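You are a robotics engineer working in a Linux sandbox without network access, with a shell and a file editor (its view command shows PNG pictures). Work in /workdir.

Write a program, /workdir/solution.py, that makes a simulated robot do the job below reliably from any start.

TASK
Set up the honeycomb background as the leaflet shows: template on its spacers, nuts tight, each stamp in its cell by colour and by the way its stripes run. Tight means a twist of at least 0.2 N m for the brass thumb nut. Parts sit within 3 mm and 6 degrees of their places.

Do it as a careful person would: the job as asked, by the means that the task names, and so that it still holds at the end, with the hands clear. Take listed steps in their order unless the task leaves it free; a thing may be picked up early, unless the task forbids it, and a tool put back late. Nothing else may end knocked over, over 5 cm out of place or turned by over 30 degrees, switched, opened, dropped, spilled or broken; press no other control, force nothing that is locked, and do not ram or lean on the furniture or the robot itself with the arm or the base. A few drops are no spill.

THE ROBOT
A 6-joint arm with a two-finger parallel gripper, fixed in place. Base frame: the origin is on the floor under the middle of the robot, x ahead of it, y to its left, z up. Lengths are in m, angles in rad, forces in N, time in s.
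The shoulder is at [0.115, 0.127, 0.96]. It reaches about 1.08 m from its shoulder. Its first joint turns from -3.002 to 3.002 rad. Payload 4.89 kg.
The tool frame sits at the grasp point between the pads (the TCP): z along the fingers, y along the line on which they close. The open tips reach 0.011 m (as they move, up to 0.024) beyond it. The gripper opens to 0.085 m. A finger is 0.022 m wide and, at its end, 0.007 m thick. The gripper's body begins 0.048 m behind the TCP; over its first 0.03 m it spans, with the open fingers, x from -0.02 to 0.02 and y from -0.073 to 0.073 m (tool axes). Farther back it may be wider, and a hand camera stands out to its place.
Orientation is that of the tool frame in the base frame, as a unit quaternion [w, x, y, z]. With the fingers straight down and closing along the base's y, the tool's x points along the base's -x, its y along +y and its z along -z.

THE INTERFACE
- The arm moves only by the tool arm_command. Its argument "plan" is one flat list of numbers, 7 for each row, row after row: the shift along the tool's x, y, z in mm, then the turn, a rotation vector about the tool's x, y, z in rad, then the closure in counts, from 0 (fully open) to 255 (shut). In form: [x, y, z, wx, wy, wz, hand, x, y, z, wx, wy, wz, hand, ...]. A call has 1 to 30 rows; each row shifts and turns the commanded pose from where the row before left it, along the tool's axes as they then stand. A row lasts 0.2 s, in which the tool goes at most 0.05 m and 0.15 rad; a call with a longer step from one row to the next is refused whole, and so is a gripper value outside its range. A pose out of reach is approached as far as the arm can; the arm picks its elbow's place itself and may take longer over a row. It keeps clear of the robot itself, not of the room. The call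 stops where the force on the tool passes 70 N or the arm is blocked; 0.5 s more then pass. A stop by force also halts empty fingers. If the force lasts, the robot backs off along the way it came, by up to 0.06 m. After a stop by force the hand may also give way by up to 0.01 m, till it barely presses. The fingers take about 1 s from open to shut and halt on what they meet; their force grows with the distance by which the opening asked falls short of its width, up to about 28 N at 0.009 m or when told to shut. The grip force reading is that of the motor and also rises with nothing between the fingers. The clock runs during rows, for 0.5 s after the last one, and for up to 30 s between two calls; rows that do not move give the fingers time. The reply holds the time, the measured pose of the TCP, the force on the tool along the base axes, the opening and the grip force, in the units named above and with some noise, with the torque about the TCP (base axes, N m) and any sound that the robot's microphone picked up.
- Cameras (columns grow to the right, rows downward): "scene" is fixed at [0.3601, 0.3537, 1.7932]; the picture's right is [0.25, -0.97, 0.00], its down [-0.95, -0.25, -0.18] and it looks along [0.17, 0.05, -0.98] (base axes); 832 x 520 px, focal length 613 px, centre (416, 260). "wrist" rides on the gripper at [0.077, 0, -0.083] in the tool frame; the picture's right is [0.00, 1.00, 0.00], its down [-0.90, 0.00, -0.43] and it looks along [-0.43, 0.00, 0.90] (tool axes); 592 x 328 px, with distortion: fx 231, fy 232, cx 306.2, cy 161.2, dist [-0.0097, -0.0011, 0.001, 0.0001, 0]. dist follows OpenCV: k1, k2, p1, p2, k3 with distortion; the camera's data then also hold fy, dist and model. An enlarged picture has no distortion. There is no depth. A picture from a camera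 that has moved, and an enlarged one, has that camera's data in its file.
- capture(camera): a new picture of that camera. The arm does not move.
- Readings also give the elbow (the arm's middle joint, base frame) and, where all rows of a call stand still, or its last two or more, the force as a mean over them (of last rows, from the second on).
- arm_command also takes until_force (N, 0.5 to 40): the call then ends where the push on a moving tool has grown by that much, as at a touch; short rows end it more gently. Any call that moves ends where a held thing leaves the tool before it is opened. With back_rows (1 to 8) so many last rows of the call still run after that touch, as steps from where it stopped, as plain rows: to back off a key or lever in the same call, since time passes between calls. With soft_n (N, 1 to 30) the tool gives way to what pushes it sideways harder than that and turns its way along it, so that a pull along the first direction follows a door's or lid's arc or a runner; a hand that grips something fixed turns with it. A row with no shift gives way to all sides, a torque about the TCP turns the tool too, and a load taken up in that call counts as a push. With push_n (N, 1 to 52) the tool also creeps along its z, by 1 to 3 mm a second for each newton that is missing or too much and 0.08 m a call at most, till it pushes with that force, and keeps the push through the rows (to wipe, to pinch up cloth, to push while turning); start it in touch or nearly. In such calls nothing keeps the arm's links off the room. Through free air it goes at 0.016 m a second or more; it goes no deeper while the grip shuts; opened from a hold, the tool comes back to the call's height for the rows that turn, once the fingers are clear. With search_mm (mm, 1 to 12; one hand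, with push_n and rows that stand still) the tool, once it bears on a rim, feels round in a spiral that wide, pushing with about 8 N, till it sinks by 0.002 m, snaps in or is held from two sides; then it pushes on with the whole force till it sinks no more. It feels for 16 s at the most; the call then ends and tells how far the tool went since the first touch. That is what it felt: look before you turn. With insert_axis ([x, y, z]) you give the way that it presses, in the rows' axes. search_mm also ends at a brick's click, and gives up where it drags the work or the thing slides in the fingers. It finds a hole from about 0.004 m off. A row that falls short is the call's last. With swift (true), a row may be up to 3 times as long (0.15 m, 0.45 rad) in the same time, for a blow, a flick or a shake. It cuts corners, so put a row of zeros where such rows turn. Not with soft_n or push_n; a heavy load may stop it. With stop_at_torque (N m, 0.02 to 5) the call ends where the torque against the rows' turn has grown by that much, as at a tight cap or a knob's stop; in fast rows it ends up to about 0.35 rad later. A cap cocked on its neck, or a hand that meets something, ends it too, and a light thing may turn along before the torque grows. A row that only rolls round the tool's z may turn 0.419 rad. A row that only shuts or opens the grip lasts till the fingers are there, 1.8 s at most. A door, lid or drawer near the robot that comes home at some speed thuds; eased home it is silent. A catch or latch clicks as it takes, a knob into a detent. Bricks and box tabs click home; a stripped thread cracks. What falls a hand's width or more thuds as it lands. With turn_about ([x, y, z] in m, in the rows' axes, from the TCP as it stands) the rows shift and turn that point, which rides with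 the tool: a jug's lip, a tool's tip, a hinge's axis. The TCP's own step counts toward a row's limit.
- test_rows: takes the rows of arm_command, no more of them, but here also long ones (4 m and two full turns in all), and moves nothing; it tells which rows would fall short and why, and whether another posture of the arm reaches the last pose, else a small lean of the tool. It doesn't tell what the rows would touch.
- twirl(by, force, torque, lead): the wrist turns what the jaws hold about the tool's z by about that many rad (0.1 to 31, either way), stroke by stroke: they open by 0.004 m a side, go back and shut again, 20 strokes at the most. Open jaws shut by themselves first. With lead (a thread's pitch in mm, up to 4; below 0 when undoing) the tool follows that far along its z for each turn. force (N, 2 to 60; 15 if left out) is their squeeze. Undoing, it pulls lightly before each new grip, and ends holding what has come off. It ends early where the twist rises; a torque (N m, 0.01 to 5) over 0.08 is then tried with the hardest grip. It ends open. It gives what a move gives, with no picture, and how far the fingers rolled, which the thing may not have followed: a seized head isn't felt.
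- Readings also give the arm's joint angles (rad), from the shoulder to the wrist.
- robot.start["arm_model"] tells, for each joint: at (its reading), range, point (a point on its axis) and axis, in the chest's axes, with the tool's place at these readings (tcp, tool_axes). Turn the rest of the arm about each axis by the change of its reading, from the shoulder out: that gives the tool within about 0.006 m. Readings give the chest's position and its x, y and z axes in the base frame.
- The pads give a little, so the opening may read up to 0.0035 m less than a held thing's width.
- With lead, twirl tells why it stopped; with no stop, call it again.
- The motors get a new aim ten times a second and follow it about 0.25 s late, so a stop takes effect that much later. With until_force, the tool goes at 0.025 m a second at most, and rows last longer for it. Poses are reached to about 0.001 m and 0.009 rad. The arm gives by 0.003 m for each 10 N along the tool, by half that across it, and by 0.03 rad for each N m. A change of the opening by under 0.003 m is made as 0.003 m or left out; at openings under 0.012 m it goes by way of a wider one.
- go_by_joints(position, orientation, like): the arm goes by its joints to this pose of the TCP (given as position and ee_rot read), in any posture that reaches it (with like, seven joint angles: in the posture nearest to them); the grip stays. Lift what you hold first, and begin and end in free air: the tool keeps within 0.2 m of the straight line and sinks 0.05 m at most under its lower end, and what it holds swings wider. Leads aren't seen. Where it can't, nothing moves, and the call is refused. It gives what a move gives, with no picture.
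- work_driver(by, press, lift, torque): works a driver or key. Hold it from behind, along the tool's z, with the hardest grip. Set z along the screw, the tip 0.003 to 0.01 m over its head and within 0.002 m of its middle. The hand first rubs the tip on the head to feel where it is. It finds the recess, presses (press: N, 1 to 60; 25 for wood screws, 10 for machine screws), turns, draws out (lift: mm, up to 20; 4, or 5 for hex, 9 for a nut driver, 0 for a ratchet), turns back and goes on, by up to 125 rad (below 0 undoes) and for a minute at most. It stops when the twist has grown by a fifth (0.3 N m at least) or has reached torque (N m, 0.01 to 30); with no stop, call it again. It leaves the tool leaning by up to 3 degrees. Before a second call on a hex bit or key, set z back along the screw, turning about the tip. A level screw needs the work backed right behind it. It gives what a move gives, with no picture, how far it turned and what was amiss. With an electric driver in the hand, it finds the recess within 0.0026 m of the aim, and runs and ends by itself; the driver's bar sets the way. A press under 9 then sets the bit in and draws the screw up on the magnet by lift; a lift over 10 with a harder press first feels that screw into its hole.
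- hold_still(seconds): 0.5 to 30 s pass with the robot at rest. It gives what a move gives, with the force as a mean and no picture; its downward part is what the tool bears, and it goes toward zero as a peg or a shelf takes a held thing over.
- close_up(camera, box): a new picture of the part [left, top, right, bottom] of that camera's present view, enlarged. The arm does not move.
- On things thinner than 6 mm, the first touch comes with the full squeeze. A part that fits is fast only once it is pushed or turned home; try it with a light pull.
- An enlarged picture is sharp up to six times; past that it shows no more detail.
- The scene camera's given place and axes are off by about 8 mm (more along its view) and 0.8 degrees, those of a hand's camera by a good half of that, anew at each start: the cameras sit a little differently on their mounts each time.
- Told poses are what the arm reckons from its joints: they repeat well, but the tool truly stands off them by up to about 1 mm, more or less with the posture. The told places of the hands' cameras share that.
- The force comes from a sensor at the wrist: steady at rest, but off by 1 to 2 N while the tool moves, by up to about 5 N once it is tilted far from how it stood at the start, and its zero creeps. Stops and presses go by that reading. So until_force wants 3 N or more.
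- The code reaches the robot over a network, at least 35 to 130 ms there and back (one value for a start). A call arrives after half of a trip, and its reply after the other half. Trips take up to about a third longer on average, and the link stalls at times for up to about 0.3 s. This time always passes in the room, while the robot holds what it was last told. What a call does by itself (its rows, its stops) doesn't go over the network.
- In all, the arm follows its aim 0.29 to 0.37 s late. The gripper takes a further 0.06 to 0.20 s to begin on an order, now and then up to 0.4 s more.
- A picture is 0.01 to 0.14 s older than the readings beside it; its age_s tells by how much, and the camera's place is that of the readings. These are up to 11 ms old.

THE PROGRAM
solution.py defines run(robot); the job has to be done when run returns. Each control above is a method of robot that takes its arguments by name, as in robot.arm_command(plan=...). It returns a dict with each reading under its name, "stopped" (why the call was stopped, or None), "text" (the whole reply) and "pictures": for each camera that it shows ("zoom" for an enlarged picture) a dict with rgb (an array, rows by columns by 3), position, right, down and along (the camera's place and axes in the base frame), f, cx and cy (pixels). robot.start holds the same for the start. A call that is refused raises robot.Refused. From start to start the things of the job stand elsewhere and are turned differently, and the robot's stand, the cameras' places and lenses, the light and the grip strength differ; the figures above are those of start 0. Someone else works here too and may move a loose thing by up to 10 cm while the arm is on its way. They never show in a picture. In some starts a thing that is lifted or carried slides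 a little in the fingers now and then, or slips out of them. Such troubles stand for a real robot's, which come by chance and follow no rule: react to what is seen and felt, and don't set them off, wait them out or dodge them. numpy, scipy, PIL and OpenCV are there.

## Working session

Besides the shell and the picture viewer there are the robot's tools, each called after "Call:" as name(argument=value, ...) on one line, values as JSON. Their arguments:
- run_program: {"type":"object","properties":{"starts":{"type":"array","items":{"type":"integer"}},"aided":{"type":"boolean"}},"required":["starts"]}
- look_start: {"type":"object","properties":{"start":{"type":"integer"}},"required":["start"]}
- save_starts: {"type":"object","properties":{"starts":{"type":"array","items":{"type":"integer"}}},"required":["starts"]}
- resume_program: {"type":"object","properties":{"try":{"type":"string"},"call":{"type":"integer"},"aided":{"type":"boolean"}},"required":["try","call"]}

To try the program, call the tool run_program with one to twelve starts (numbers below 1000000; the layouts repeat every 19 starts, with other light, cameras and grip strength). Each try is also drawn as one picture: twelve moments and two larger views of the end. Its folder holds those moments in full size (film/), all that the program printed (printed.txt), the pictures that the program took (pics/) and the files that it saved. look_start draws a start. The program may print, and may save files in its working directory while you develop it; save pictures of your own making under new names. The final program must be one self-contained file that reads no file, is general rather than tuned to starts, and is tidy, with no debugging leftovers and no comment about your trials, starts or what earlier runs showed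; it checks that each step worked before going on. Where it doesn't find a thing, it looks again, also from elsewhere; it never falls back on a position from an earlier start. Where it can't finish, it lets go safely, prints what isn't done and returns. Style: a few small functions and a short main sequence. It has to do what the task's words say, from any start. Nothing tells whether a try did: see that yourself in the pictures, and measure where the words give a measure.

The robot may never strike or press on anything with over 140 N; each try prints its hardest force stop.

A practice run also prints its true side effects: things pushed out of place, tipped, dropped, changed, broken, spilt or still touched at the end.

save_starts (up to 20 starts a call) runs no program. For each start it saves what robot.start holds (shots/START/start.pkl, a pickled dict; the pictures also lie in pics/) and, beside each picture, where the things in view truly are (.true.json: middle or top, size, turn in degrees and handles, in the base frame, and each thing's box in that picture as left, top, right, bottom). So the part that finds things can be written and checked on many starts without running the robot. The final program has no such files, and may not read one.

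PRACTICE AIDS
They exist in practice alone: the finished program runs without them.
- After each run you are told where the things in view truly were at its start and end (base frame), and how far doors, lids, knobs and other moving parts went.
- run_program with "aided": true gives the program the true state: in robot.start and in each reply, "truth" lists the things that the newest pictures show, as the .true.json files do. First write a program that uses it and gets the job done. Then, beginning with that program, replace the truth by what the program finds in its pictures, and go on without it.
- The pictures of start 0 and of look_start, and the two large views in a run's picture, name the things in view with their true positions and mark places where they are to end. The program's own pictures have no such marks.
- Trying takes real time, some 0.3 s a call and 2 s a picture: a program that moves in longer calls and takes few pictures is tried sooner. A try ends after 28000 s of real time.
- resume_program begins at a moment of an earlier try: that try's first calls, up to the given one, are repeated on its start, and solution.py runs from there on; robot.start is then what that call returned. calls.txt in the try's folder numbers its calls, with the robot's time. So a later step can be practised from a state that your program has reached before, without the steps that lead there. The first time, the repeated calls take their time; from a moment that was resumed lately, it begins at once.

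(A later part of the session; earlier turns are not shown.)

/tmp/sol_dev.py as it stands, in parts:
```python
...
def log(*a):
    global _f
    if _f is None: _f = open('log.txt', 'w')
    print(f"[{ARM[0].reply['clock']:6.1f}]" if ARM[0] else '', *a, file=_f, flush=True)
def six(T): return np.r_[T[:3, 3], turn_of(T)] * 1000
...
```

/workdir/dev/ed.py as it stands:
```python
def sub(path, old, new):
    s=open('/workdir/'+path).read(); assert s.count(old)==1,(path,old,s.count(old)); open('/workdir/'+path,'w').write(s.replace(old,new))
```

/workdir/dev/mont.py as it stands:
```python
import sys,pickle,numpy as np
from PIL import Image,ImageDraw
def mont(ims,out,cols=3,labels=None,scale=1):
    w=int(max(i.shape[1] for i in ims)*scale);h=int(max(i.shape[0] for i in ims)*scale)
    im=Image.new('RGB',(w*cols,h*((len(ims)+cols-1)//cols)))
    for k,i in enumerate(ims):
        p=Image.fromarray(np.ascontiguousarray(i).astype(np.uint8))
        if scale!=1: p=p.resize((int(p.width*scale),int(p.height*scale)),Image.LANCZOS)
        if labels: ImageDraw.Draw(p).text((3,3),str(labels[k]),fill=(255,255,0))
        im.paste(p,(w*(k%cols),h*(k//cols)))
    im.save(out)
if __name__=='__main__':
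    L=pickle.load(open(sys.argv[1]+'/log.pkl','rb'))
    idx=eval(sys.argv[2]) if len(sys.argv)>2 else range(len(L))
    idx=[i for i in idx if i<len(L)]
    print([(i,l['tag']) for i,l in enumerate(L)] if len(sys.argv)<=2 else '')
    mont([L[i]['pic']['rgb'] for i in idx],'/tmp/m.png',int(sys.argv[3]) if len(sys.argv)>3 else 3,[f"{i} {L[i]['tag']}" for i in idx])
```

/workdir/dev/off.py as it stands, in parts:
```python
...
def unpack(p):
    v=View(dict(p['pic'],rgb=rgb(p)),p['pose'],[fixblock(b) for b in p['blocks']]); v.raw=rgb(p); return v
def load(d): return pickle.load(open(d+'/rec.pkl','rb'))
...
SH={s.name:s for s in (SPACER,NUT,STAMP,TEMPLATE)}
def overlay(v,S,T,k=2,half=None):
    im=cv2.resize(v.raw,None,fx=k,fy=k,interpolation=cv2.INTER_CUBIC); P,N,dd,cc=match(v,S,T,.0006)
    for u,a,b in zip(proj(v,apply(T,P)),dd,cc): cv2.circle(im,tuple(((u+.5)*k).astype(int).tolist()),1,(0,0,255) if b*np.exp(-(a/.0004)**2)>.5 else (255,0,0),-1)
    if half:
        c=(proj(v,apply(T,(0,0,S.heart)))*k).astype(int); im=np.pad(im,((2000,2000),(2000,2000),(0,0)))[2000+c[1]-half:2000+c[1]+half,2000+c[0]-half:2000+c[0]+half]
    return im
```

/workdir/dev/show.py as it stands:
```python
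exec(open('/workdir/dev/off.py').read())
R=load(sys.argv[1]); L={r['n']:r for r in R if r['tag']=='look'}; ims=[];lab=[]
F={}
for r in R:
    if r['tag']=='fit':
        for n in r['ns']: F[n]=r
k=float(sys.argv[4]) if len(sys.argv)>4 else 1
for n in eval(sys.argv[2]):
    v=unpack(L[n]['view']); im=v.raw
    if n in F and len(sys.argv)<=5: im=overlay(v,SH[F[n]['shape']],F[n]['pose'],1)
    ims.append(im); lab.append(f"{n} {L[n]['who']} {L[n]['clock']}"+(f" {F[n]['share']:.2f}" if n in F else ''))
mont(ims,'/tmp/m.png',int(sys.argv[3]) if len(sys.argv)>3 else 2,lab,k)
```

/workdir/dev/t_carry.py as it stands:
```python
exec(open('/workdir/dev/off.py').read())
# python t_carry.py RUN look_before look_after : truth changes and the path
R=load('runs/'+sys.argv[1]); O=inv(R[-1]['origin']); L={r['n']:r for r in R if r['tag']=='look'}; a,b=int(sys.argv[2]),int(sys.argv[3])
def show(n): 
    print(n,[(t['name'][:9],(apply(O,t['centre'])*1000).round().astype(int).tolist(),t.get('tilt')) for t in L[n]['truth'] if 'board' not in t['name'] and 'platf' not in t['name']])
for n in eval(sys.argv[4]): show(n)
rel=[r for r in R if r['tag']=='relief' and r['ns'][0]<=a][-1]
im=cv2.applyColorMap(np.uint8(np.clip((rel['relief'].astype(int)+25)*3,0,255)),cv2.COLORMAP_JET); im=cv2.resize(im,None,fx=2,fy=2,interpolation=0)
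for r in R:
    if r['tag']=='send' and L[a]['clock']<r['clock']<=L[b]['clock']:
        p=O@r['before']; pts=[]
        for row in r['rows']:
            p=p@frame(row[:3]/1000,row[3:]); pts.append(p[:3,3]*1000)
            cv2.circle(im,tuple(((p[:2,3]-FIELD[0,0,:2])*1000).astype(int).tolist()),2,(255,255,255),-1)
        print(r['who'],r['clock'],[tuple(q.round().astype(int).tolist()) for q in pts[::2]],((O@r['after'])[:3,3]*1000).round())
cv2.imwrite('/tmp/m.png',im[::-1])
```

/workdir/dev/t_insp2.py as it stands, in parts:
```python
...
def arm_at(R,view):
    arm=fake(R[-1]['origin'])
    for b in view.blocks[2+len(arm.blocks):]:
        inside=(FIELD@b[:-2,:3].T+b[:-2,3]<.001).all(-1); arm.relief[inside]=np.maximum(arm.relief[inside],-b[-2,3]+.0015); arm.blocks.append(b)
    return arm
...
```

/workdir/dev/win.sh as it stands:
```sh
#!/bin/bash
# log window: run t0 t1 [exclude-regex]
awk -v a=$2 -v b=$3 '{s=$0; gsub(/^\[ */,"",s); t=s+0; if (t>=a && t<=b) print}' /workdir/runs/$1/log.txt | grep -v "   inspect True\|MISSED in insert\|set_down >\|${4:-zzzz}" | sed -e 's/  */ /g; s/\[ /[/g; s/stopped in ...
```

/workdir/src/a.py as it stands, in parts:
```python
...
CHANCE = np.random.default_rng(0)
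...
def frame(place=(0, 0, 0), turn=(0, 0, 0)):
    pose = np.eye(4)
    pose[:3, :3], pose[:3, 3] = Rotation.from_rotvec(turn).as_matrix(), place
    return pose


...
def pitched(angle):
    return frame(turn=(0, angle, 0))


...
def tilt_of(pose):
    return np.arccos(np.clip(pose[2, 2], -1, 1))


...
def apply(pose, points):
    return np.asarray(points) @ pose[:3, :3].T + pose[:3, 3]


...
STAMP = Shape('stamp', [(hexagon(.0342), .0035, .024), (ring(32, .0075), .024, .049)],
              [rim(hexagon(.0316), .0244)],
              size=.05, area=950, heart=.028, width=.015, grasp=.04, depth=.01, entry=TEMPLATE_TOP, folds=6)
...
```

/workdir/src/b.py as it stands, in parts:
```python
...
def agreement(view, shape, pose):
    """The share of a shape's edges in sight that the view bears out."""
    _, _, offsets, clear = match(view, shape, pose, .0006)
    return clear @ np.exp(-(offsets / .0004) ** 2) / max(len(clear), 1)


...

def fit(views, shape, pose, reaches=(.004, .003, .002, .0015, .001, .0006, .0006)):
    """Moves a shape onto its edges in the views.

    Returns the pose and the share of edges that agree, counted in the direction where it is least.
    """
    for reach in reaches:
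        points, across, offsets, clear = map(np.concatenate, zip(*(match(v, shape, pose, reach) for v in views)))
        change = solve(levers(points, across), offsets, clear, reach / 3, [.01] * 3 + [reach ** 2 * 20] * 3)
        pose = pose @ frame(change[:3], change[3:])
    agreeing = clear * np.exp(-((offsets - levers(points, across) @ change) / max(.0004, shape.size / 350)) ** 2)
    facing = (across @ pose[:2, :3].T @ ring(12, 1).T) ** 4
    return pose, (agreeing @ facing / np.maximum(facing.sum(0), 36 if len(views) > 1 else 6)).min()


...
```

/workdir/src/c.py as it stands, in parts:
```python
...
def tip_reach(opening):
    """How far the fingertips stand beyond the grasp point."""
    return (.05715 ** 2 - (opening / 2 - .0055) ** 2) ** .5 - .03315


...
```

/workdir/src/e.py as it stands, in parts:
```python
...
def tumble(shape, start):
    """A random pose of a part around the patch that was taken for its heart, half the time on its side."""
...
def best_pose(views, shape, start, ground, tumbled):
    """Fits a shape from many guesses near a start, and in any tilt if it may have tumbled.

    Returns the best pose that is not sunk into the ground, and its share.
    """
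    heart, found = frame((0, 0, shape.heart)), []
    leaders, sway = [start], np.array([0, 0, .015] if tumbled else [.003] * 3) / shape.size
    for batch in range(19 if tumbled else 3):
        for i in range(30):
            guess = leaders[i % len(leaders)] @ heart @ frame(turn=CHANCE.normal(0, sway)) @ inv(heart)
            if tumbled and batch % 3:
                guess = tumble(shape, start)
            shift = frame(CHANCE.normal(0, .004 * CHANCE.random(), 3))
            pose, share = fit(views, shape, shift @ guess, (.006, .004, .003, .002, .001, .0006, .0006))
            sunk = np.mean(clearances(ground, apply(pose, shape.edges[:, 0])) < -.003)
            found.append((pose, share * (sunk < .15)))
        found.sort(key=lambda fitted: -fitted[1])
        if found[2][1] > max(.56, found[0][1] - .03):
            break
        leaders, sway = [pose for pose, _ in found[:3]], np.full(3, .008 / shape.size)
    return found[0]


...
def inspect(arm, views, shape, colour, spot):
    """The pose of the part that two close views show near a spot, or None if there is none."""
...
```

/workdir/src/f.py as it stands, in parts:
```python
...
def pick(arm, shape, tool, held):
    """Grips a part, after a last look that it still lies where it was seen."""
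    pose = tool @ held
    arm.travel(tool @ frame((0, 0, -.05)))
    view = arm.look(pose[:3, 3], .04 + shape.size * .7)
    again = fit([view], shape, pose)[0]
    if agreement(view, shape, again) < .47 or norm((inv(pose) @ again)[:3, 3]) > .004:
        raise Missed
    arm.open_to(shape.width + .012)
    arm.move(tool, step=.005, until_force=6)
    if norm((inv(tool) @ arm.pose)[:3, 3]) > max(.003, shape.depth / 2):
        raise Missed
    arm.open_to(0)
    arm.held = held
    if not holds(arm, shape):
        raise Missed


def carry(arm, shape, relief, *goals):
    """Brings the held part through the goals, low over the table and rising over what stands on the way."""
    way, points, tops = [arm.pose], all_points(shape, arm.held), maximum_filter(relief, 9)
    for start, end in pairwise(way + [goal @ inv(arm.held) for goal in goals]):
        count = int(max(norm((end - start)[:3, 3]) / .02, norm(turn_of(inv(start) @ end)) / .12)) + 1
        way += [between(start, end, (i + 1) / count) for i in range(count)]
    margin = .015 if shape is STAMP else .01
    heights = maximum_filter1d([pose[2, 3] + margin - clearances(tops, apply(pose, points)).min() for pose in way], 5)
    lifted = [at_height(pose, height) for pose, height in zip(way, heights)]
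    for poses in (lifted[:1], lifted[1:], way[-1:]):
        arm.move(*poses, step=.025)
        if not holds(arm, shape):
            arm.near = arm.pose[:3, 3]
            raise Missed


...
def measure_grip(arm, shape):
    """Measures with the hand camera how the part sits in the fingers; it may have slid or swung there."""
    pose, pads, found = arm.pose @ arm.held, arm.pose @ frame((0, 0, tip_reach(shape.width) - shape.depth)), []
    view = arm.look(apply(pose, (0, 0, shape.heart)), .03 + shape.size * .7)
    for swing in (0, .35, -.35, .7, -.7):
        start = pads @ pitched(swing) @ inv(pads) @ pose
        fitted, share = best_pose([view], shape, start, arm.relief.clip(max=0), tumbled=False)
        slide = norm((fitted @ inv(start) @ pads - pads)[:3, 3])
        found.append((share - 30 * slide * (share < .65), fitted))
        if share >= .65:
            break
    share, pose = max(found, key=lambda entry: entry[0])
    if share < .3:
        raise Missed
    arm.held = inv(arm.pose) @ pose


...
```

```bash
cd /workdir; bash dev/win.sh 028_start264 875 963 zzz 150; OMP_NUM_THREADS=1 python dev/show.py runs/028_start264 "[63,65,66,67]" 2 1 raw
```

```text
[875.5] fit seated [60, 61] 0.63 off [-0.7 0. 0.5 4.1 18.4 2.4] at [-39.7 35.3 0.5]
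[875.5] seated True
[875.5] install > ===== copper stamp [0.7 34.5 0. ]
[879.9] survey 62 x 0.14 spin 0 0.3@(160,79) 0.3@(146,-204) 0.4@(339,-11) 0.5@(261,-15)
[884.9] bp [63, 64] 0.83 at [160. 79.1 -10.9] tilt 0.4
[884.9] pg tool [160.1 78.8 43. ] [-3. -6. 78.] held [0. 0. 54.] lean 0
[889.0] fit pick [65] 0.9 off [0. -0.2 -0.3 2.2 0.7 -4.4] at [159.9 79.2 -11.2]
[895.4] pick w 0.0147 err [-0.1 0.5 1.1 0. 8.7 5.5]
[905.9] bp [66] 0.52 at [0.6 7.7 32.3] tilt 45.1 off [23.1 13.8 0. 325.2 -713.9 126.2]
[905.9] bp [66] 0.52 at [0.6 7.7 32.3] tilt 45.1 off [9.5 6.8 -6.8 185.7 -392.4 128.2]
[905.9] bp [66] 0.50 at [5.3 42.6 41.5] tilt 23.4 off [0.5 5.3 8.4 17.9 64.6 555. ]
[905.9] bp [66] 0.52 at [0.7 7.8 32.2] tilt 45.0 off [-5.5 -0.8 -7.9 45.8 -70.8 129. ]
[905.9] bp [66] 0.48 at [-2.9 39.4 66.9] tilt 42.0 off [1.6 -3.1 33.1 -209.4 -158.5 -309. ]
[905.9] MISSED in measure_grip line 857 w 0.0147
[919.6] send 6 {'until_force': 4} at [0.4 -148.5 54.4] [2. -6. -0.] F [0.5, 0.2, -0.2] w 0.0147 row 3: 
[922.8] set_down near [0. -148. 0.]
[928.2] survey 67 x 0 spin 0 0.4@(144,-205) 1.5@(16,-128) 1.5@(253,-12)
[932.8] bp [68, 69] 0.79 at [145.8 -203.9 -10.4] tilt 0.7
[932.8] pg tool [146. -204.6 43.6] [-3. -12. 37.] held [-0. -0. 54.] lean 0
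[936.9] fit pick [70] 0.89 off [0.2 -0.1 -0.8 6. -0.7 -5.5] at [145.7 -203.9 -11.2]
[943.3] pick w 0.0147 err [-0.6 -0.1 -0.3 4.6 -2.5 0.1]
[951.4] bp [71] 0.89 at [-0.4 33.8 31.9] tilt 1.4 off [0.6 -0.1 -0.9 6.8 -15.5 -3.2]
[955.4] lower True foot [-0.1 0.3 0.6]
```

View /tmp/m.png

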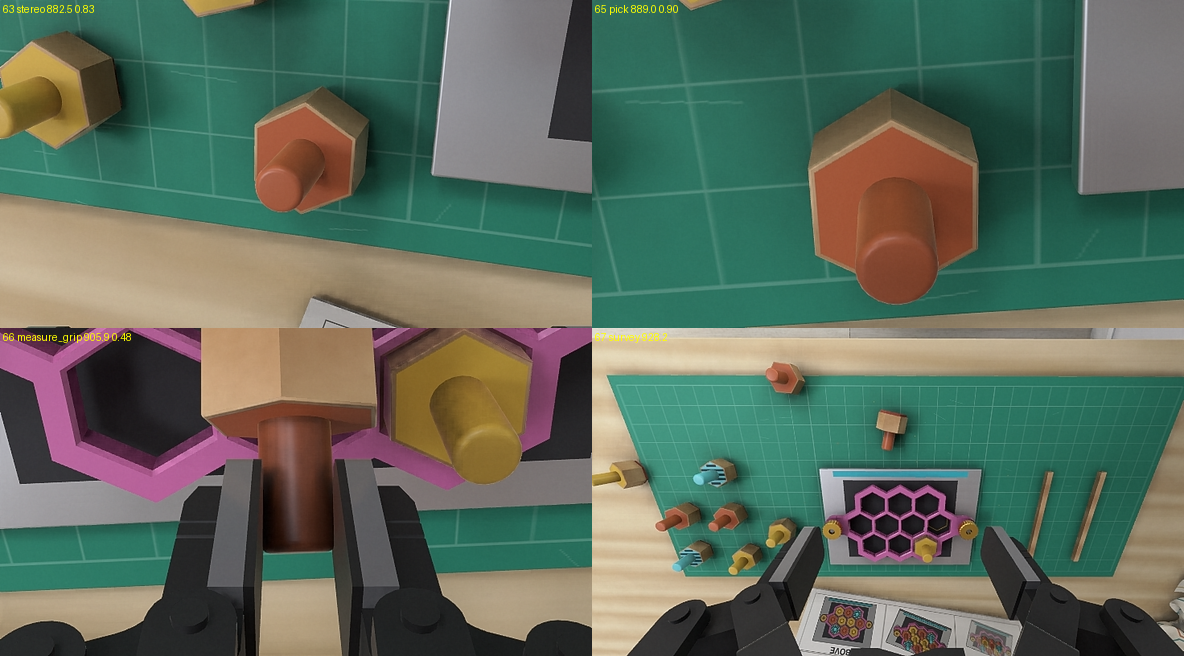

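```bash
cd /workdir; export OMP_NUM_THREADS=1; python dev/t_carry.py 028_start264 65 66 "[]" | tail -22; python - <<'E'
import re,glob,numpy as np
for d in sorted(glob.glob('runs/02[0248]*')):
    t=open(d+'/log.txt').read(); last=None
    for p in re.split(r'install >',t)[1:]:
        name=re.search(r'===== (\w+ \w+)',p)[1]
        for n,s,tilt,off in re.findall(r"best_pose \[(\d+)\] ([\d.]+) at \[.*?\] tilt ([\d.]+) off \[(.*?)\]",p):
            o=np.array(off.split(),float)
            if n!=last and np.linalg.norm(o[:3])>3.5: print(d[5:],name,n,s,tilt,o[:3])
            last=n
E
```

```text
pick 890.9 [(160, 79, 93)] [160.  79.  93.]
move 894.1 [(160, 79, 89), (160, 79, 79), (160, 79, 70), (160, 79, 61), (160, 79, 52), (160, 79, 43)] [160.  79.  42.]
pick 895.4 [(160, 79, 42)] [160.  79.  42.]
move 897.0 [(160, 79, 63), (160, 79, 105)] [159.  79. 105.]
move 903.7 [(159, 60, 105), (157, 23, 105), (155, -14, 105), (154, -51, 105), (153, -63, 71), (152, -88, 54), (150, -125, 54), (113, -125, 54), (75, -125, 54), (38, -125, 54), (10, -125, 74), (1, -105, 83), (1, -65, 83), (1, -25, 92), (1, 15, 92)] [ 2. 33. 92.]
move 904.7 [(2, 33, 92)] [ 2. 33. 92.]
move 905.9 [(1, 35, 86)] [ 0. 35. 86.]
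020_start206 pink template 40 0.75 1.7 [-0.2  0.4 -4.1]
022_start210 copper stamp 65 0.49 18.2 [-2.6  1.  22.1]
022_start210 copper stamp 66 0.55 17.5 [-2.1  0.9  4.1]
022_start210 copper stamp 67 0.57 11.4 [ 0.2 -2.6  3.2]
022_start212 copper stamp 78 0.85 0.4 [ 0.4  0.1 -4.3]
022_start212 gold stamp 99 0.88 0.7 [-0.7 -0.4 -4.3]
022_start226 gold stamp 97 0.87 1.8 [-0.1 -1.5 -3.9]
024_start242 copper stamp 121 0.51 32.7 [-8.9 -6.3  9.3]
028_start216 gold stamp 89 0.87 0.8 [ 0.6 -0.4 -5.7]
028_start250 teal stamp 127 0.94 1.0 [-0.1  0.5 -5.8]
028_start257 copper stamp 69 0.82 0.4 [-1.1 -1.  -4.5]
028_start260 gold stamp 151 0.90 2.6 [ -0.8  -3.  -10.7]
028_start264 copper stamp 66 0.52 45.1 [23.1 13.8  0. ]
```

```bash
cd /workdir; export OMP_NUM_THREADS=1; cat dev/t_grips.py; cat > /tmp/e4.py <<'E'
exec(open('/workdir/dev/ed.py').read())
sub('src/f.py',"""        slide = norm((fitted @ inv(start) @ pads - pads)[:3, 3])
        found.append((share - 30 * slide * (share < .65), fitted))
""","""        slide = ((inv(fitted) - inv(pose)) @ pads)[:3, 3]
        found.append((share - norm(slide * (30, 30, 8)) * (share < .65), fitted))
""")
sub('src/f.py',"margin = .015 if shape is STAMP else .01","margin = .022 if shape is STAMP else .01")
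E
python /tmp/e4.py; cat > /tmp/t5.py <<'E'
exec(open('/workdir/dev/t_insp2.py').read().split("if __name__")[0])
ims=[]
for d,n in (('028_start264',66),('024_start242',121),('022_start210',65),('028_start260',151)):
    R=load('runs/'+d); L={r['n']:r for r in R if r['tag']=='look'}; v=unpack(L[n]['view']); arm=arm_at(R,v)
    st=[r for r in R if r['tag']=='fit' and r['ns']==[n]][0]['start']; T=L[n]['tool']
    class A: pass
    for k in range(3):
        a=A(); a.pose=T; a.held=inv(T)@st; a.relief=arm.relief; a.look=lambda *x:v
        try: measure_grip(a,STAMP); p=T@a.held; print(d,p[:3,3]*1000,round(np.degrees(tilt_of(p))),(inv(p)@T@frame((0,0,tip_reach(.015)-.01)))[:3,3]*1000)
        except Missed: print(d,'missed')
    ims.append(overlay(v,STAMP,p,1))
mont(ims,'/tmp/m.png',2,['']*4,1)
E
python /tmp/t5.py
```

```text
exec(open('/workdir/dev/off.py').read())
import collections
S=collections.defaultdict(list)
for d in sorted(glob.glob(sys.argv[1])):
    if not glob.glob(d+'/rec.pkl'): continue
    R=load(d); L={r['n']:r for r in R if r['tag']=='look'}
    for r in R:
        if r['tag']=='fit' and r['who']=='best' and len(r['ns'])==1:
            tool=L[r['ns'][0]]['tool']; a,b=inv(tool)@r['start'],inv(tool)@r['pose']; sh=(b-a)[:3,3]*1000; tl=np.degrees(tilt_of(inv(a)@b))
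            S[r['shape']].append((r['share'],*sh,tl))
            if norm(sh)>3 or tl>3 or r['share']<.65: print(d[5:],r['ns'],r['shape'],round(r['share'],2),sh.round(1),round(tl,1))
for k,v in S.items(): v=np.array(v); print(k,len(v),'median',np.median(v,0),'p5',np.percentile(v,5,0),'p95',np.percentile(v,95,0))
028_start264 missed
028_start264 [ 1.24 54.05 51.39] 42 [ 1.42 -1.36 28.29]
028_start264 [ 5.51 42.6  41.42] 23 [ 0.29 -5.93 31.59]
024_start242 [-41.99  13.33  45.73] 35 [ 3.04  0.91 35.09]
024_start242 [-41.56  12.21  45.99] 36 [ 2.94  0.81 34.73]
024_start242 [-61.06  -0.87  33.24] 1 [-0.81 -1.44 39.22]
022_start210 [ 3.43  9.98 36.51] 37 [ 0.66  0.27 42.58]
022_start210 [ 3.76 10.19 36.31] 37 [ 0.6   0.58 42.64]
022_start210 [ 3.76 10.19 36.31] 37 [ 0.6   0.58 42.64]
028_start260 [ 39.98 -32.15  21.43] 3 [-0.36  0.71 50.78]
028_start260 [ 39.98 -32.15  21.43] 3 [-0.36  0.71 50.79]
028_start260 [ 39.98 -32.15  21.43] 3 [-0.36  0.71 50.78]
```

View /tmp/m.png

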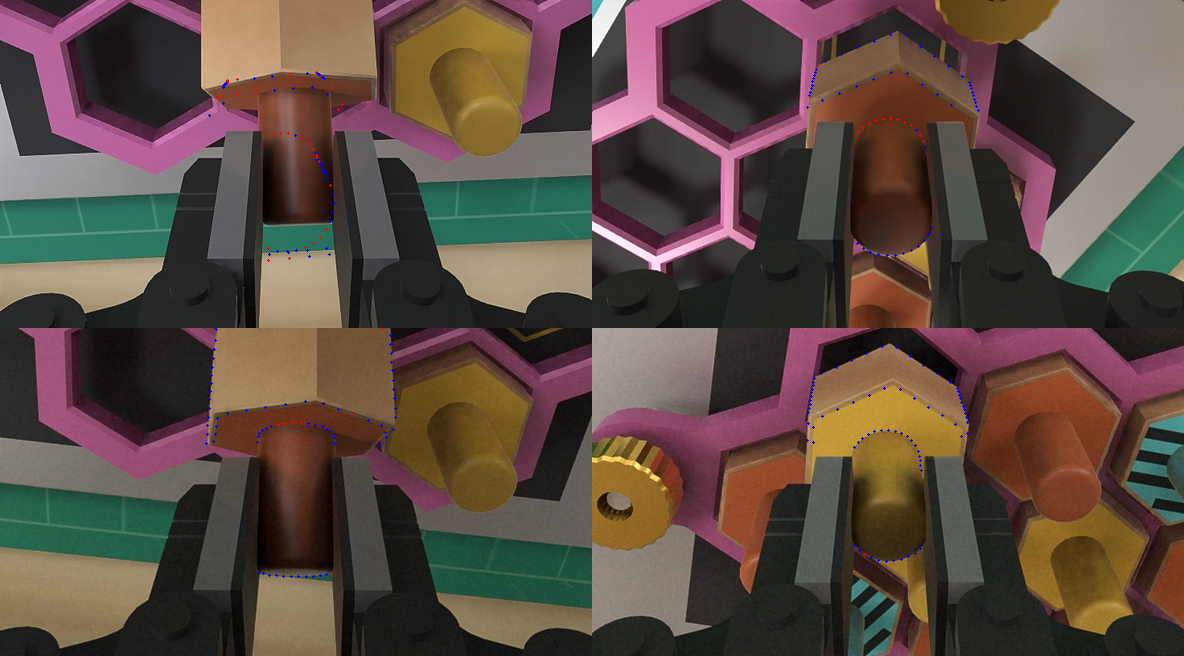

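```bash
cd /workdir; export OMP_NUM_THREADS=1; cat > /tmp/t6.py <<'E'
exec(open('/workdir/dev/t_insp2.py').read().split("if __name__")[0])
for d,n in (('024_start242',121),('028_start260',151),('028_start216',89)):
    R=load('runs/'+d); L={r['n']:r for r in R if r['tag']=='look'}; v=unpack(L[n]['view']); arm=arm_at(R,v)
    st=[r for r in R if r['tag']=='fit' and r['ns']==[n]][0]['start']; T=L[n]['tool']
    for reaches in ((.006,.004,.003,.002,.001,.0006,.0006),(.004,.003,.002,.0015,.001,.0006,.0006),(.002,.0015,.001,.0006,.0006)):
        res=[]
        for k in range(30):
            g=frame(CHANCE.normal(0,.004*CHANCE.random(),3))@st@frame((0,0,.028))@frame(turn=CHANCE.normal(0,.06,3))@frame((0,0,-.028))
            p,s=fit([v],STAMP,g,reaches); res.append((round(float(s),2),round(np.degrees(tilt_of(p))),round(p[2,3]*1000)))
        p,s=fit([v],STAMP,st,reaches); print(d,reaches[0],'plain',round(s,2),six(inv(st)@p).round(),sorted(res)[::-1][:6])
E
python /tmp/t6.py
```

```text
024_start242 0.006 plain 0.43 [  2.   3.   8. -31.  57.  13.] [(0.53, 6, 51), (0.49, 4, 39), (0.47, 6, 49), (0.47, 6, 48), (0.47, 6, 48), (0.47, 3, 39)]
024_start242 0.004 plain 0.5 [  1.   2.   6. -34.  46.  53.] [(0.75, 0, 32), (0.75, 0, 32), (0.75, 0, 32), (0.75, 0, 32), (0.48, 6, 48), (0.48, 3, 39)]
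024_start242 0.002 plain 0.75 [ 0.  1. -0. -3.  7. -4.] [(0.75, 0, 32), (0.75, 0, 32), (0.75, 0, 32), (0.75, 0, 32), (0.75, 0, 32), (0.75, 0, 32)]
028_start260 0.006 plain 0.89 [ -1.  -3. -11. -43.  24. 115.] [(0.9, 3, 22), (0.9, 3, 22), (0.9, 3, 22), (0.9, 3, 21), (0.9, 3, 21), (0.9, 3, 21)]
028_start260 0.004 plain 0.82 [ -1.  -2.  -9. -42.  38. 110.] [(0.9, 3, 21), (0.9, 3, 21), (0.9, 3, 21), (0.89, 3, 22), (0.89, 2, 22), (0.89, 2, 22)]
028_start260 0.002 plain 0.39 [ -3.   3.   2. -15.  83.  45.] [(0.89, 2, 22), (0.84, 3, 22), (0.52, 6, 34), (0.49, 6, 39), (0.49, 4, 30), (0.46, 5, 35)]
028_start216 0.006 plain 0.87 [  1.  -0.  -6.  -4. -14.  21.] [(0.87, 1, 27), (0.87, 1, 27), (0.87, 1, 27), (0.87, 1, 27), (0.87, 1, 27), (0.87, 1, 27)]
028_start216 0.004 plain 0.87 [  1.  -0.  -6.  -2. -16.  14.] [(0.87, 1, 27), (0.87, 1, 27), (0.87, 1, 27), (0.87, 1, 27), (0.87, 1, 27), (0.87, 1, 27)]
028_start216 0.002 plain 0.1 [  2.  -1.  -1. -44. -92.  17.] [(0.87, 1, 27), (0.87, 1, 27), (0.87, 1, 27), (0.64, 1, 30), (0.64, 1, 30), (0.63, 1, 28)]
```

```bash
cd /workdir; export OMP_NUM_THREADS=1; cat > dev/t_reach.py <<'E'
exec(open('/workdir/dev/off.py').read())
import collections
SC={'4':(.004,.003,.002,.0015,.001,.0006,.0006),'3':(.003,.002,.001,.0006,.0006),'2':(.002,.0015,.001,.0006,.0006)}
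S=collections.defaultdict(list)
for d in sorted(glob.glob(sys.argv[1])):
    R=load(d); L={r['n']:r for r in R if r['tag']=='look'}
    for r in R:
        if r['tag']=='fit' and r['who'] in ('pick','seated'):
            views=[unpack(L[k]['view']) for k in r['ns']]; m=SH[r['shape']]; row=[];oks=[];ss=[]
            for n,sc in SC.items():
                p,s=fit(views,m,r['start'],sc); off=inv(r['start'])@p
                if r['who']=='pick': s=agreement(views[0],m,p); ok=s>=.47 and norm(off[:3,3])<=.004
                else: ok=s>.33 and norm(off[:3,3])<.0025 and tilt_of(off)<.07
                row.append(f"{s:.2f} d{norm(off[:3,3])*1000:.1f} t{tilt_of(off):.2f} {'Y' if ok else 'n'} |"); oks.append(ok); ss.append(s)
            if len(set(oks))>1: print(d[5:],r['who'],r['shape'],r['ns'][0],*row)
            S[r['who'],r['shape'],all(oks)].append(ss)
for k,v in sorted(S.items()): v=np.array(v); print(k,len(v),'min',v.min(0),'med',np.median(v,0),'max',v.max(0))
E
(python dev/t_reach.py 'runs/028*' > /tmp/o1 & python dev/t_reach.py 'runs/02[24]*' > /tmp/o2; wait); cat /tmp/o1 /tmp/o2
```

```text
('pick', 'spacer', True) 28 min [0.9 0.9 0.9] med [0.96 0.96 0.96] max [0.98 0.98 0.98]
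('pick', 'stamp', False) 3 min [0.01 0.01 0.01] med [0.26 0.24 0.23] max [0.28 0.27 0.25]
('pick', 'stamp', True) 131 min [0.67 0.67 0.67] med [0.88 0.88 0.88] max [0.95 0.95 0.95]
('pick', 'template', True) 12 min [0.71 0.71 0.71] med [0.84 0.84 0.84] max [0.89 0.89 0.89]
('pick', 'thumb nut', True) 32 min [0.85 0.85 0.85] med [0.88 0.89 0.89] max [0.93 0.93 0.93]
('seated', 'spacer', True) 24 min [0.56 0.54 0.56] med [0.69 0.69 0.69] max [0.78 0.78 0.78]
('seated', 'stamp', True) 120 min [0.51 0.5  0.5 ] med [0.66 0.66 0.65] max [0.82 0.82 0.82]
('seated', 'template', True) 24 min [0.74 0.74 0.74] med [0.88 0.88 0.88] max [0.94 0.94 0.94]
('seated', 'thumb nut', True) 48 min [0.55 0.54 0.55] med [0.83 0.83 0.83] max [0.91 0.9  0.9 ]
022_start211 pick thumb nut 58 0.71 d5.5 t0.09 n | 0.67 d6.6 t0.01 n | 0.81 d1.8 t0.02 Y |
022_start211 pick thumb nut 62 0.71 d5.4 t0.09 n | 0.64 d0.6 t0.05 Y | 0.82 d2.0 t0.01 Y |
022_start226 pick spacer 15 0.79 d7.0 t0.39 n | 0.96 d0.8 t0.01 Y | 0.96 d0.8 t0.01 Y |
022_start226 pick spacer 19 0.86 d4.2 t0.26 n | 0.97 d0.6 t0.01 Y | 0.97 d0.7 t0.01 Y |
024_start234 seated thumb nut 54 0.80 d8.2 t0.01 n | 0.25 d3.1 t0.24 n | 0.37 d0.9 t0.07 Y |
('pick', 'spacer', False) 3 min [0.26 0.19 0.2 ] med [0.79 0.96 0.96] max [0.86 0.97 0.97]
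('pick', 'spacer', True) 70 min [0.6  0.8  0.81] med [0.97 0.97 0.97] max [0.98 0.98 0.98]
('pick', 'stamp', False) 5 min [0.18 0.21 0.15] med [0.25 0.24 0.19] max [0.29 0.27 0.26]
('pick', 'stamp', True) 252 min [0.69 0.69 0.69] med [0.89 0.89 0.89] max [0.96 0.96 0.96]
('pick', 'template', True) 30 min [0.75 0.75 0.75] med [0.85 0.85 0.85] max [0.88 0.88 0.88]
('pick', 'thumb nut', False) 5 min [0.62 0.61 0.6 ] med [0.71 0.67 0.68] max [0.79 0.74 0.82]
('pick', 'thumb nut', True) 73 min [0.7  0.81 0.81] med [0.89 0.89 0.89] max [0.96 0.96 0.96]
('seated', 'spacer', False) 3 min [0.06 0.05 0.05] med [0.06 0.07 0.07] max [0.08 0.08 0.08]
('seated', 'spacer', True) 48 min [0.47 0.48 0.48] med [0.7  0.7  0.69] max [0.83 0.83 0.83]
('seated', 'stamp', False) 2 min [0.19 0.22 0.17] med [0.22 0.25 0.23] max [0.25 0.27 0.28]
('seated', 'stamp', True) 200 min [0.48 0.48 0.48] med [0.65 0.65 0.65] max [0.81 0.81 0.81]
('seated', 'template', False) 3 min [0.13 0.13 0.14] med [0.35 0.17 0.21] max [0.88 0.88 0.88]
('seated', 'template', True) 44 min [0.64 0.64 0.64] med [0.86 0.86 0.86] max [0.94 0.94 0.94]
('seated', 'thumb nut', False) 94 min [0.09 0.12 0.11] med [0.21 0.21 0.23] max [0.91 0.91 0.91]
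('seated', 'thumb nut', True) 67 min [0.69 0.7  0.7 ] med [0.83 0.83 0.83] max [0.91 0.91 0.91]
```

```bash
cd /workdir; export OMP_NUM_THREADS=1; cat > /tmp/e5.py <<'E'
exec(open('/workdir/dev/ed.py').read())
sub('src/b.py','''def fit(views, shape, pose, reaches=(.004, .003, .002, .0015, .001, .0006, .0006)):
    """Moves a shape onto its edges in the views.
''','''def fit(views, shape, pose, widest=.004):
    """Moves a shape onto its edges in the views, seeking them ever more narrowly.
''')
sub('src/b.py','''    for reach in reaches:
        points, across''','''    for reach in (reach for reach in (.006, .004, .003, .002, .0015, .001, .0006, .0006) if reach <= widest):
        points, across''')
sub('src/e.py','''            if tumbled and batch % 3:
                guess = tumble(shape, start)
            shift = frame(CHANCE.normal(0, .004 * CHANCE.random(), 3))
            pose, share = fit(views, shape, shift @ guess, (.006, .004, .003, .002, .001, .0006, .0006))
''','''            widest = CHANCE.choice((.002, .004, .006))
            if tumbled and batch % 3:
                guess, widest = tumble(shape, start), .006
            pose, share = fit(views, shape, frame(CHANCE.normal(0, .004 * CHANCE.random(), 3)) @ guess, widest)
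''')
sub('src/f.py','again = fit([view], shape, pose)[0]','again = fit([view], shape, pose, .002)[0]')
sub('src/f.py',"""        slide = ((inv(fitted) - inv(pose)) @ pads)[:3, 3]
        found.append((share - norm(slide * (30, 30, 8)) * (share < .65), fitted))
""","""        slide = ((inv(fitted) - inv(pose)) @ pads)[:3, 3]
        doubt = 30 * norm(slide * (1, 1, .2 if slide[2] > 0 else 2))  # it slides out of the fingers, not into them
        found.append((share - doubt * (share < .65), fitted))
""")
sub('src/f.py',"""        start = pads @ pitched(swing) @ inv(pads) @ pose
""","""        start = pads @ pitched(swing) @ frame((0, 0, .01 * abs(swing))) @ inv(pads) @ pose
""")
E
python /tmp/e5.py; python /tmp/t5.py
```

```text
028_start264 missed
028_start264 missed
028_start264 missedTraceback (most recent call last):
  File "/tmp/t5.py", line 11, in <module>
    ims.append(overlay(v,STAMP,p,1))
                               ^
NameError: name 'p' is not defined. Did you mean: 'np'?
```

View /tmp/m.png

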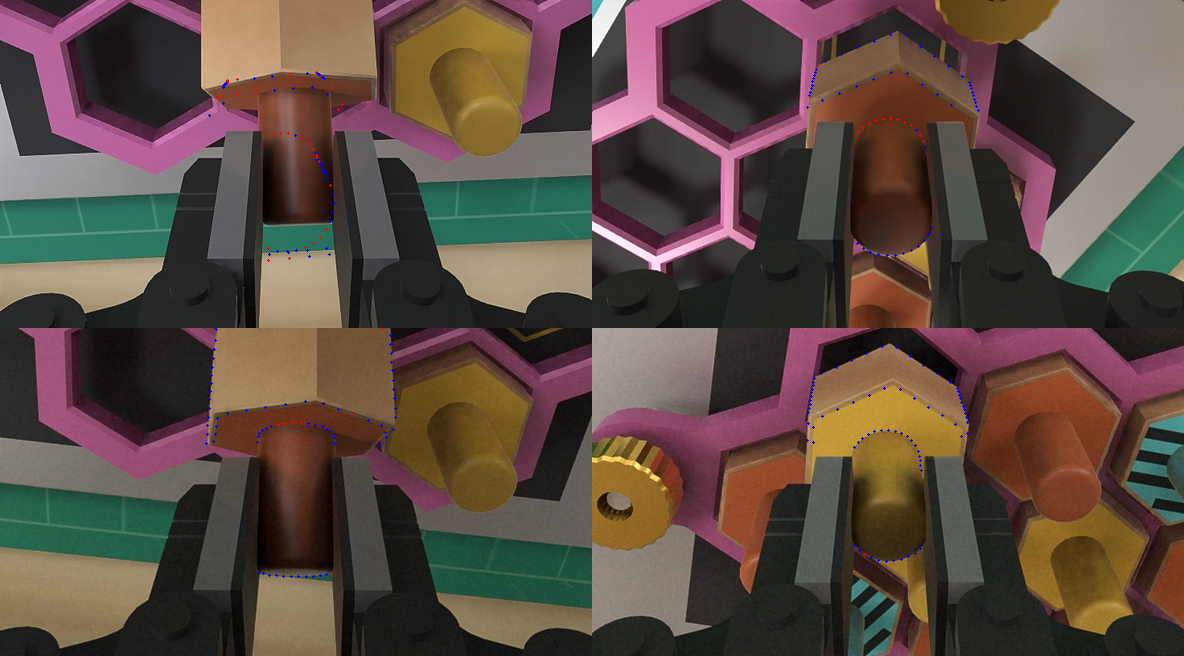

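```bash
cd /workdir; export OMP_NUM_THREADS=1; cat > /tmp/e6.py <<'E'
exec(open('/workdir/dev/ed.py').read())
sub('src/f.py',"slide = ((inv(fitted) - inv(pose)) @ pads)[:3, 3]","slide = (inv(pads) @ fitted @ inv(pose) @ pads)[:3, 3]")
E
python /tmp/e6.py; sed -i 's/^ims=\[\]/ims=[];p=np.eye(4)/' /tmp/t5.py; python /tmp/t5.py
```

```text
028_start264 [ 0.62  7.65 32.4 ] 45 [ 8.9   2.08 47.25]
028_start264 [ 0.62  7.71 32.32] 45 [ 8.97  2.11 47.27]
028_start264 [ 0.64  7.89 32.07] 45 [ 9.13  2.14 47.35]
024_start242 [-60.89  -0.66  32.02] 0 [-0.42 -0.84 40.46]
024_start242 [-60.89  -0.67  32.04] 0 [-0.42 -0.85 40.44]
024_start242 [-60.83  -0.64  31.84] 1 [-0.44 -0.78 40.63]
022_start210 [ 3.56 10.66 35.85] 37 [ 0.92  0.61 42.72]
022_start210 [ 3.65 10.7  35.85] 37 [ 0.66  0.79 42.7 ]
022_start210 [ 3.76 10.19 36.31] 37 [ 0.6   0.58 42.64]
028_start260 [ 39.98 -32.15  21.42] 3 [-0.36  0.71 50.79]
028_start260 [ 39.97 -32.14  21.41] 3 [-0.37  0.71 50.81]
028_start260 [ 39.98 -32.15  21.42] 3 [-0.36  0.71 50.79]
```

```bash
cd /workdir; export OMP_NUM_THREADS=1; cat > dev/t_regress.py <<'E'
exec(open('/workdir/dev/t_insp2.py').read().split("if __name__")[0])
import re
cnt=0;t0=time.time()
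for d in sorted(glob.glob(sys.argv[1])):
    R=load(d); L={r['n']:r for r in R if r['tag']=='look'}; t=open(d+'/log.txt').read(); col={}
    for p in re.split(r'install >',t)[1:]:
        for n in re.findall(r"best_pose \[(\d+)",p): col[int(n)]=re.search(r'===== (\w+)',p)[1]
    done=set()
    for r in R:
        if r['tag']=='fit' and r['who']=='best' and r['ns'][0] not in done:
            n=r['ns'][0]; done.add(n); S=SH[r['shape']]; views=[unpack(L[k]['view']) for k in r['ns']]; arm=arm_at(R,views[0]); cnt+=1
            if len(views)==2: p=inspect(arm,views,S,col[n],apply(L[n]['tool'],(0,0,.11)))
            else:
                a=types.SimpleNamespace(pose=L[n]['tool'],relief=arm.relief,look=lambda *x:views[0]); a.held=inv(a.pose)@r['start']
                try: measure_grip(a,S); p=a.pose@a.held
                except Missed: p=None
            q=r['pose']; h=(0,0,S.heart)
            if p is None and r['share']<.45: continue
            if p is None or norm(apply(p,h)-apply(q,h))>.002 or abs(abs(p[:3,2]@q[:3,2]))<.995: print(d[5:],r['ns'],S.name,round(r['share'],2),(q[:3,3]*1000).round(),round(np.degrees(tilt_of(q))),'->',None if p is None else ((p[:3,3]*1000).round(),round(np.degrees(tilt_of(p))),round(fit(views,S,p,.001)[1],2)),flush=True)
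print(cnt,time.time()-t0)
E
(timeout 560 python dev/t_regress.py 'runs/028_start25[0-7]' > /tmp/o1 & timeout 560 python dev/t_regress.py 'runs/028_start2[146]*' > /tmp/o2; wait); cat /tmp/o1 /tmp/o2
```

```text
028_start250 [81] stamp 0.63 [-1. 34. 35.] 3 -> (array([-1., 35., 31.]), 0, np.float64(0.84))
028_start255 [107] stamp 0.74 [60.  0. 34.] 2 -> (array([60.,  1., 32.]), 1, np.float64(0.8))
028_start256 [82] stamp 0.7 [-61.  -1.  35.] 2 -> (array([-60.,  -1.,  32.]), 1, np.float64(0.84))
190 303.5988643169403
132 206.90049529075623
```

```bash
cd /workdir; cat src/*.py dev/shim.py > solution.py; python -c "import ast;ast.parse(open('solution.py').read())"; awk 'length>120 {print FILENAME": "FNR}' src/*.py
```

```text
(no output)
```

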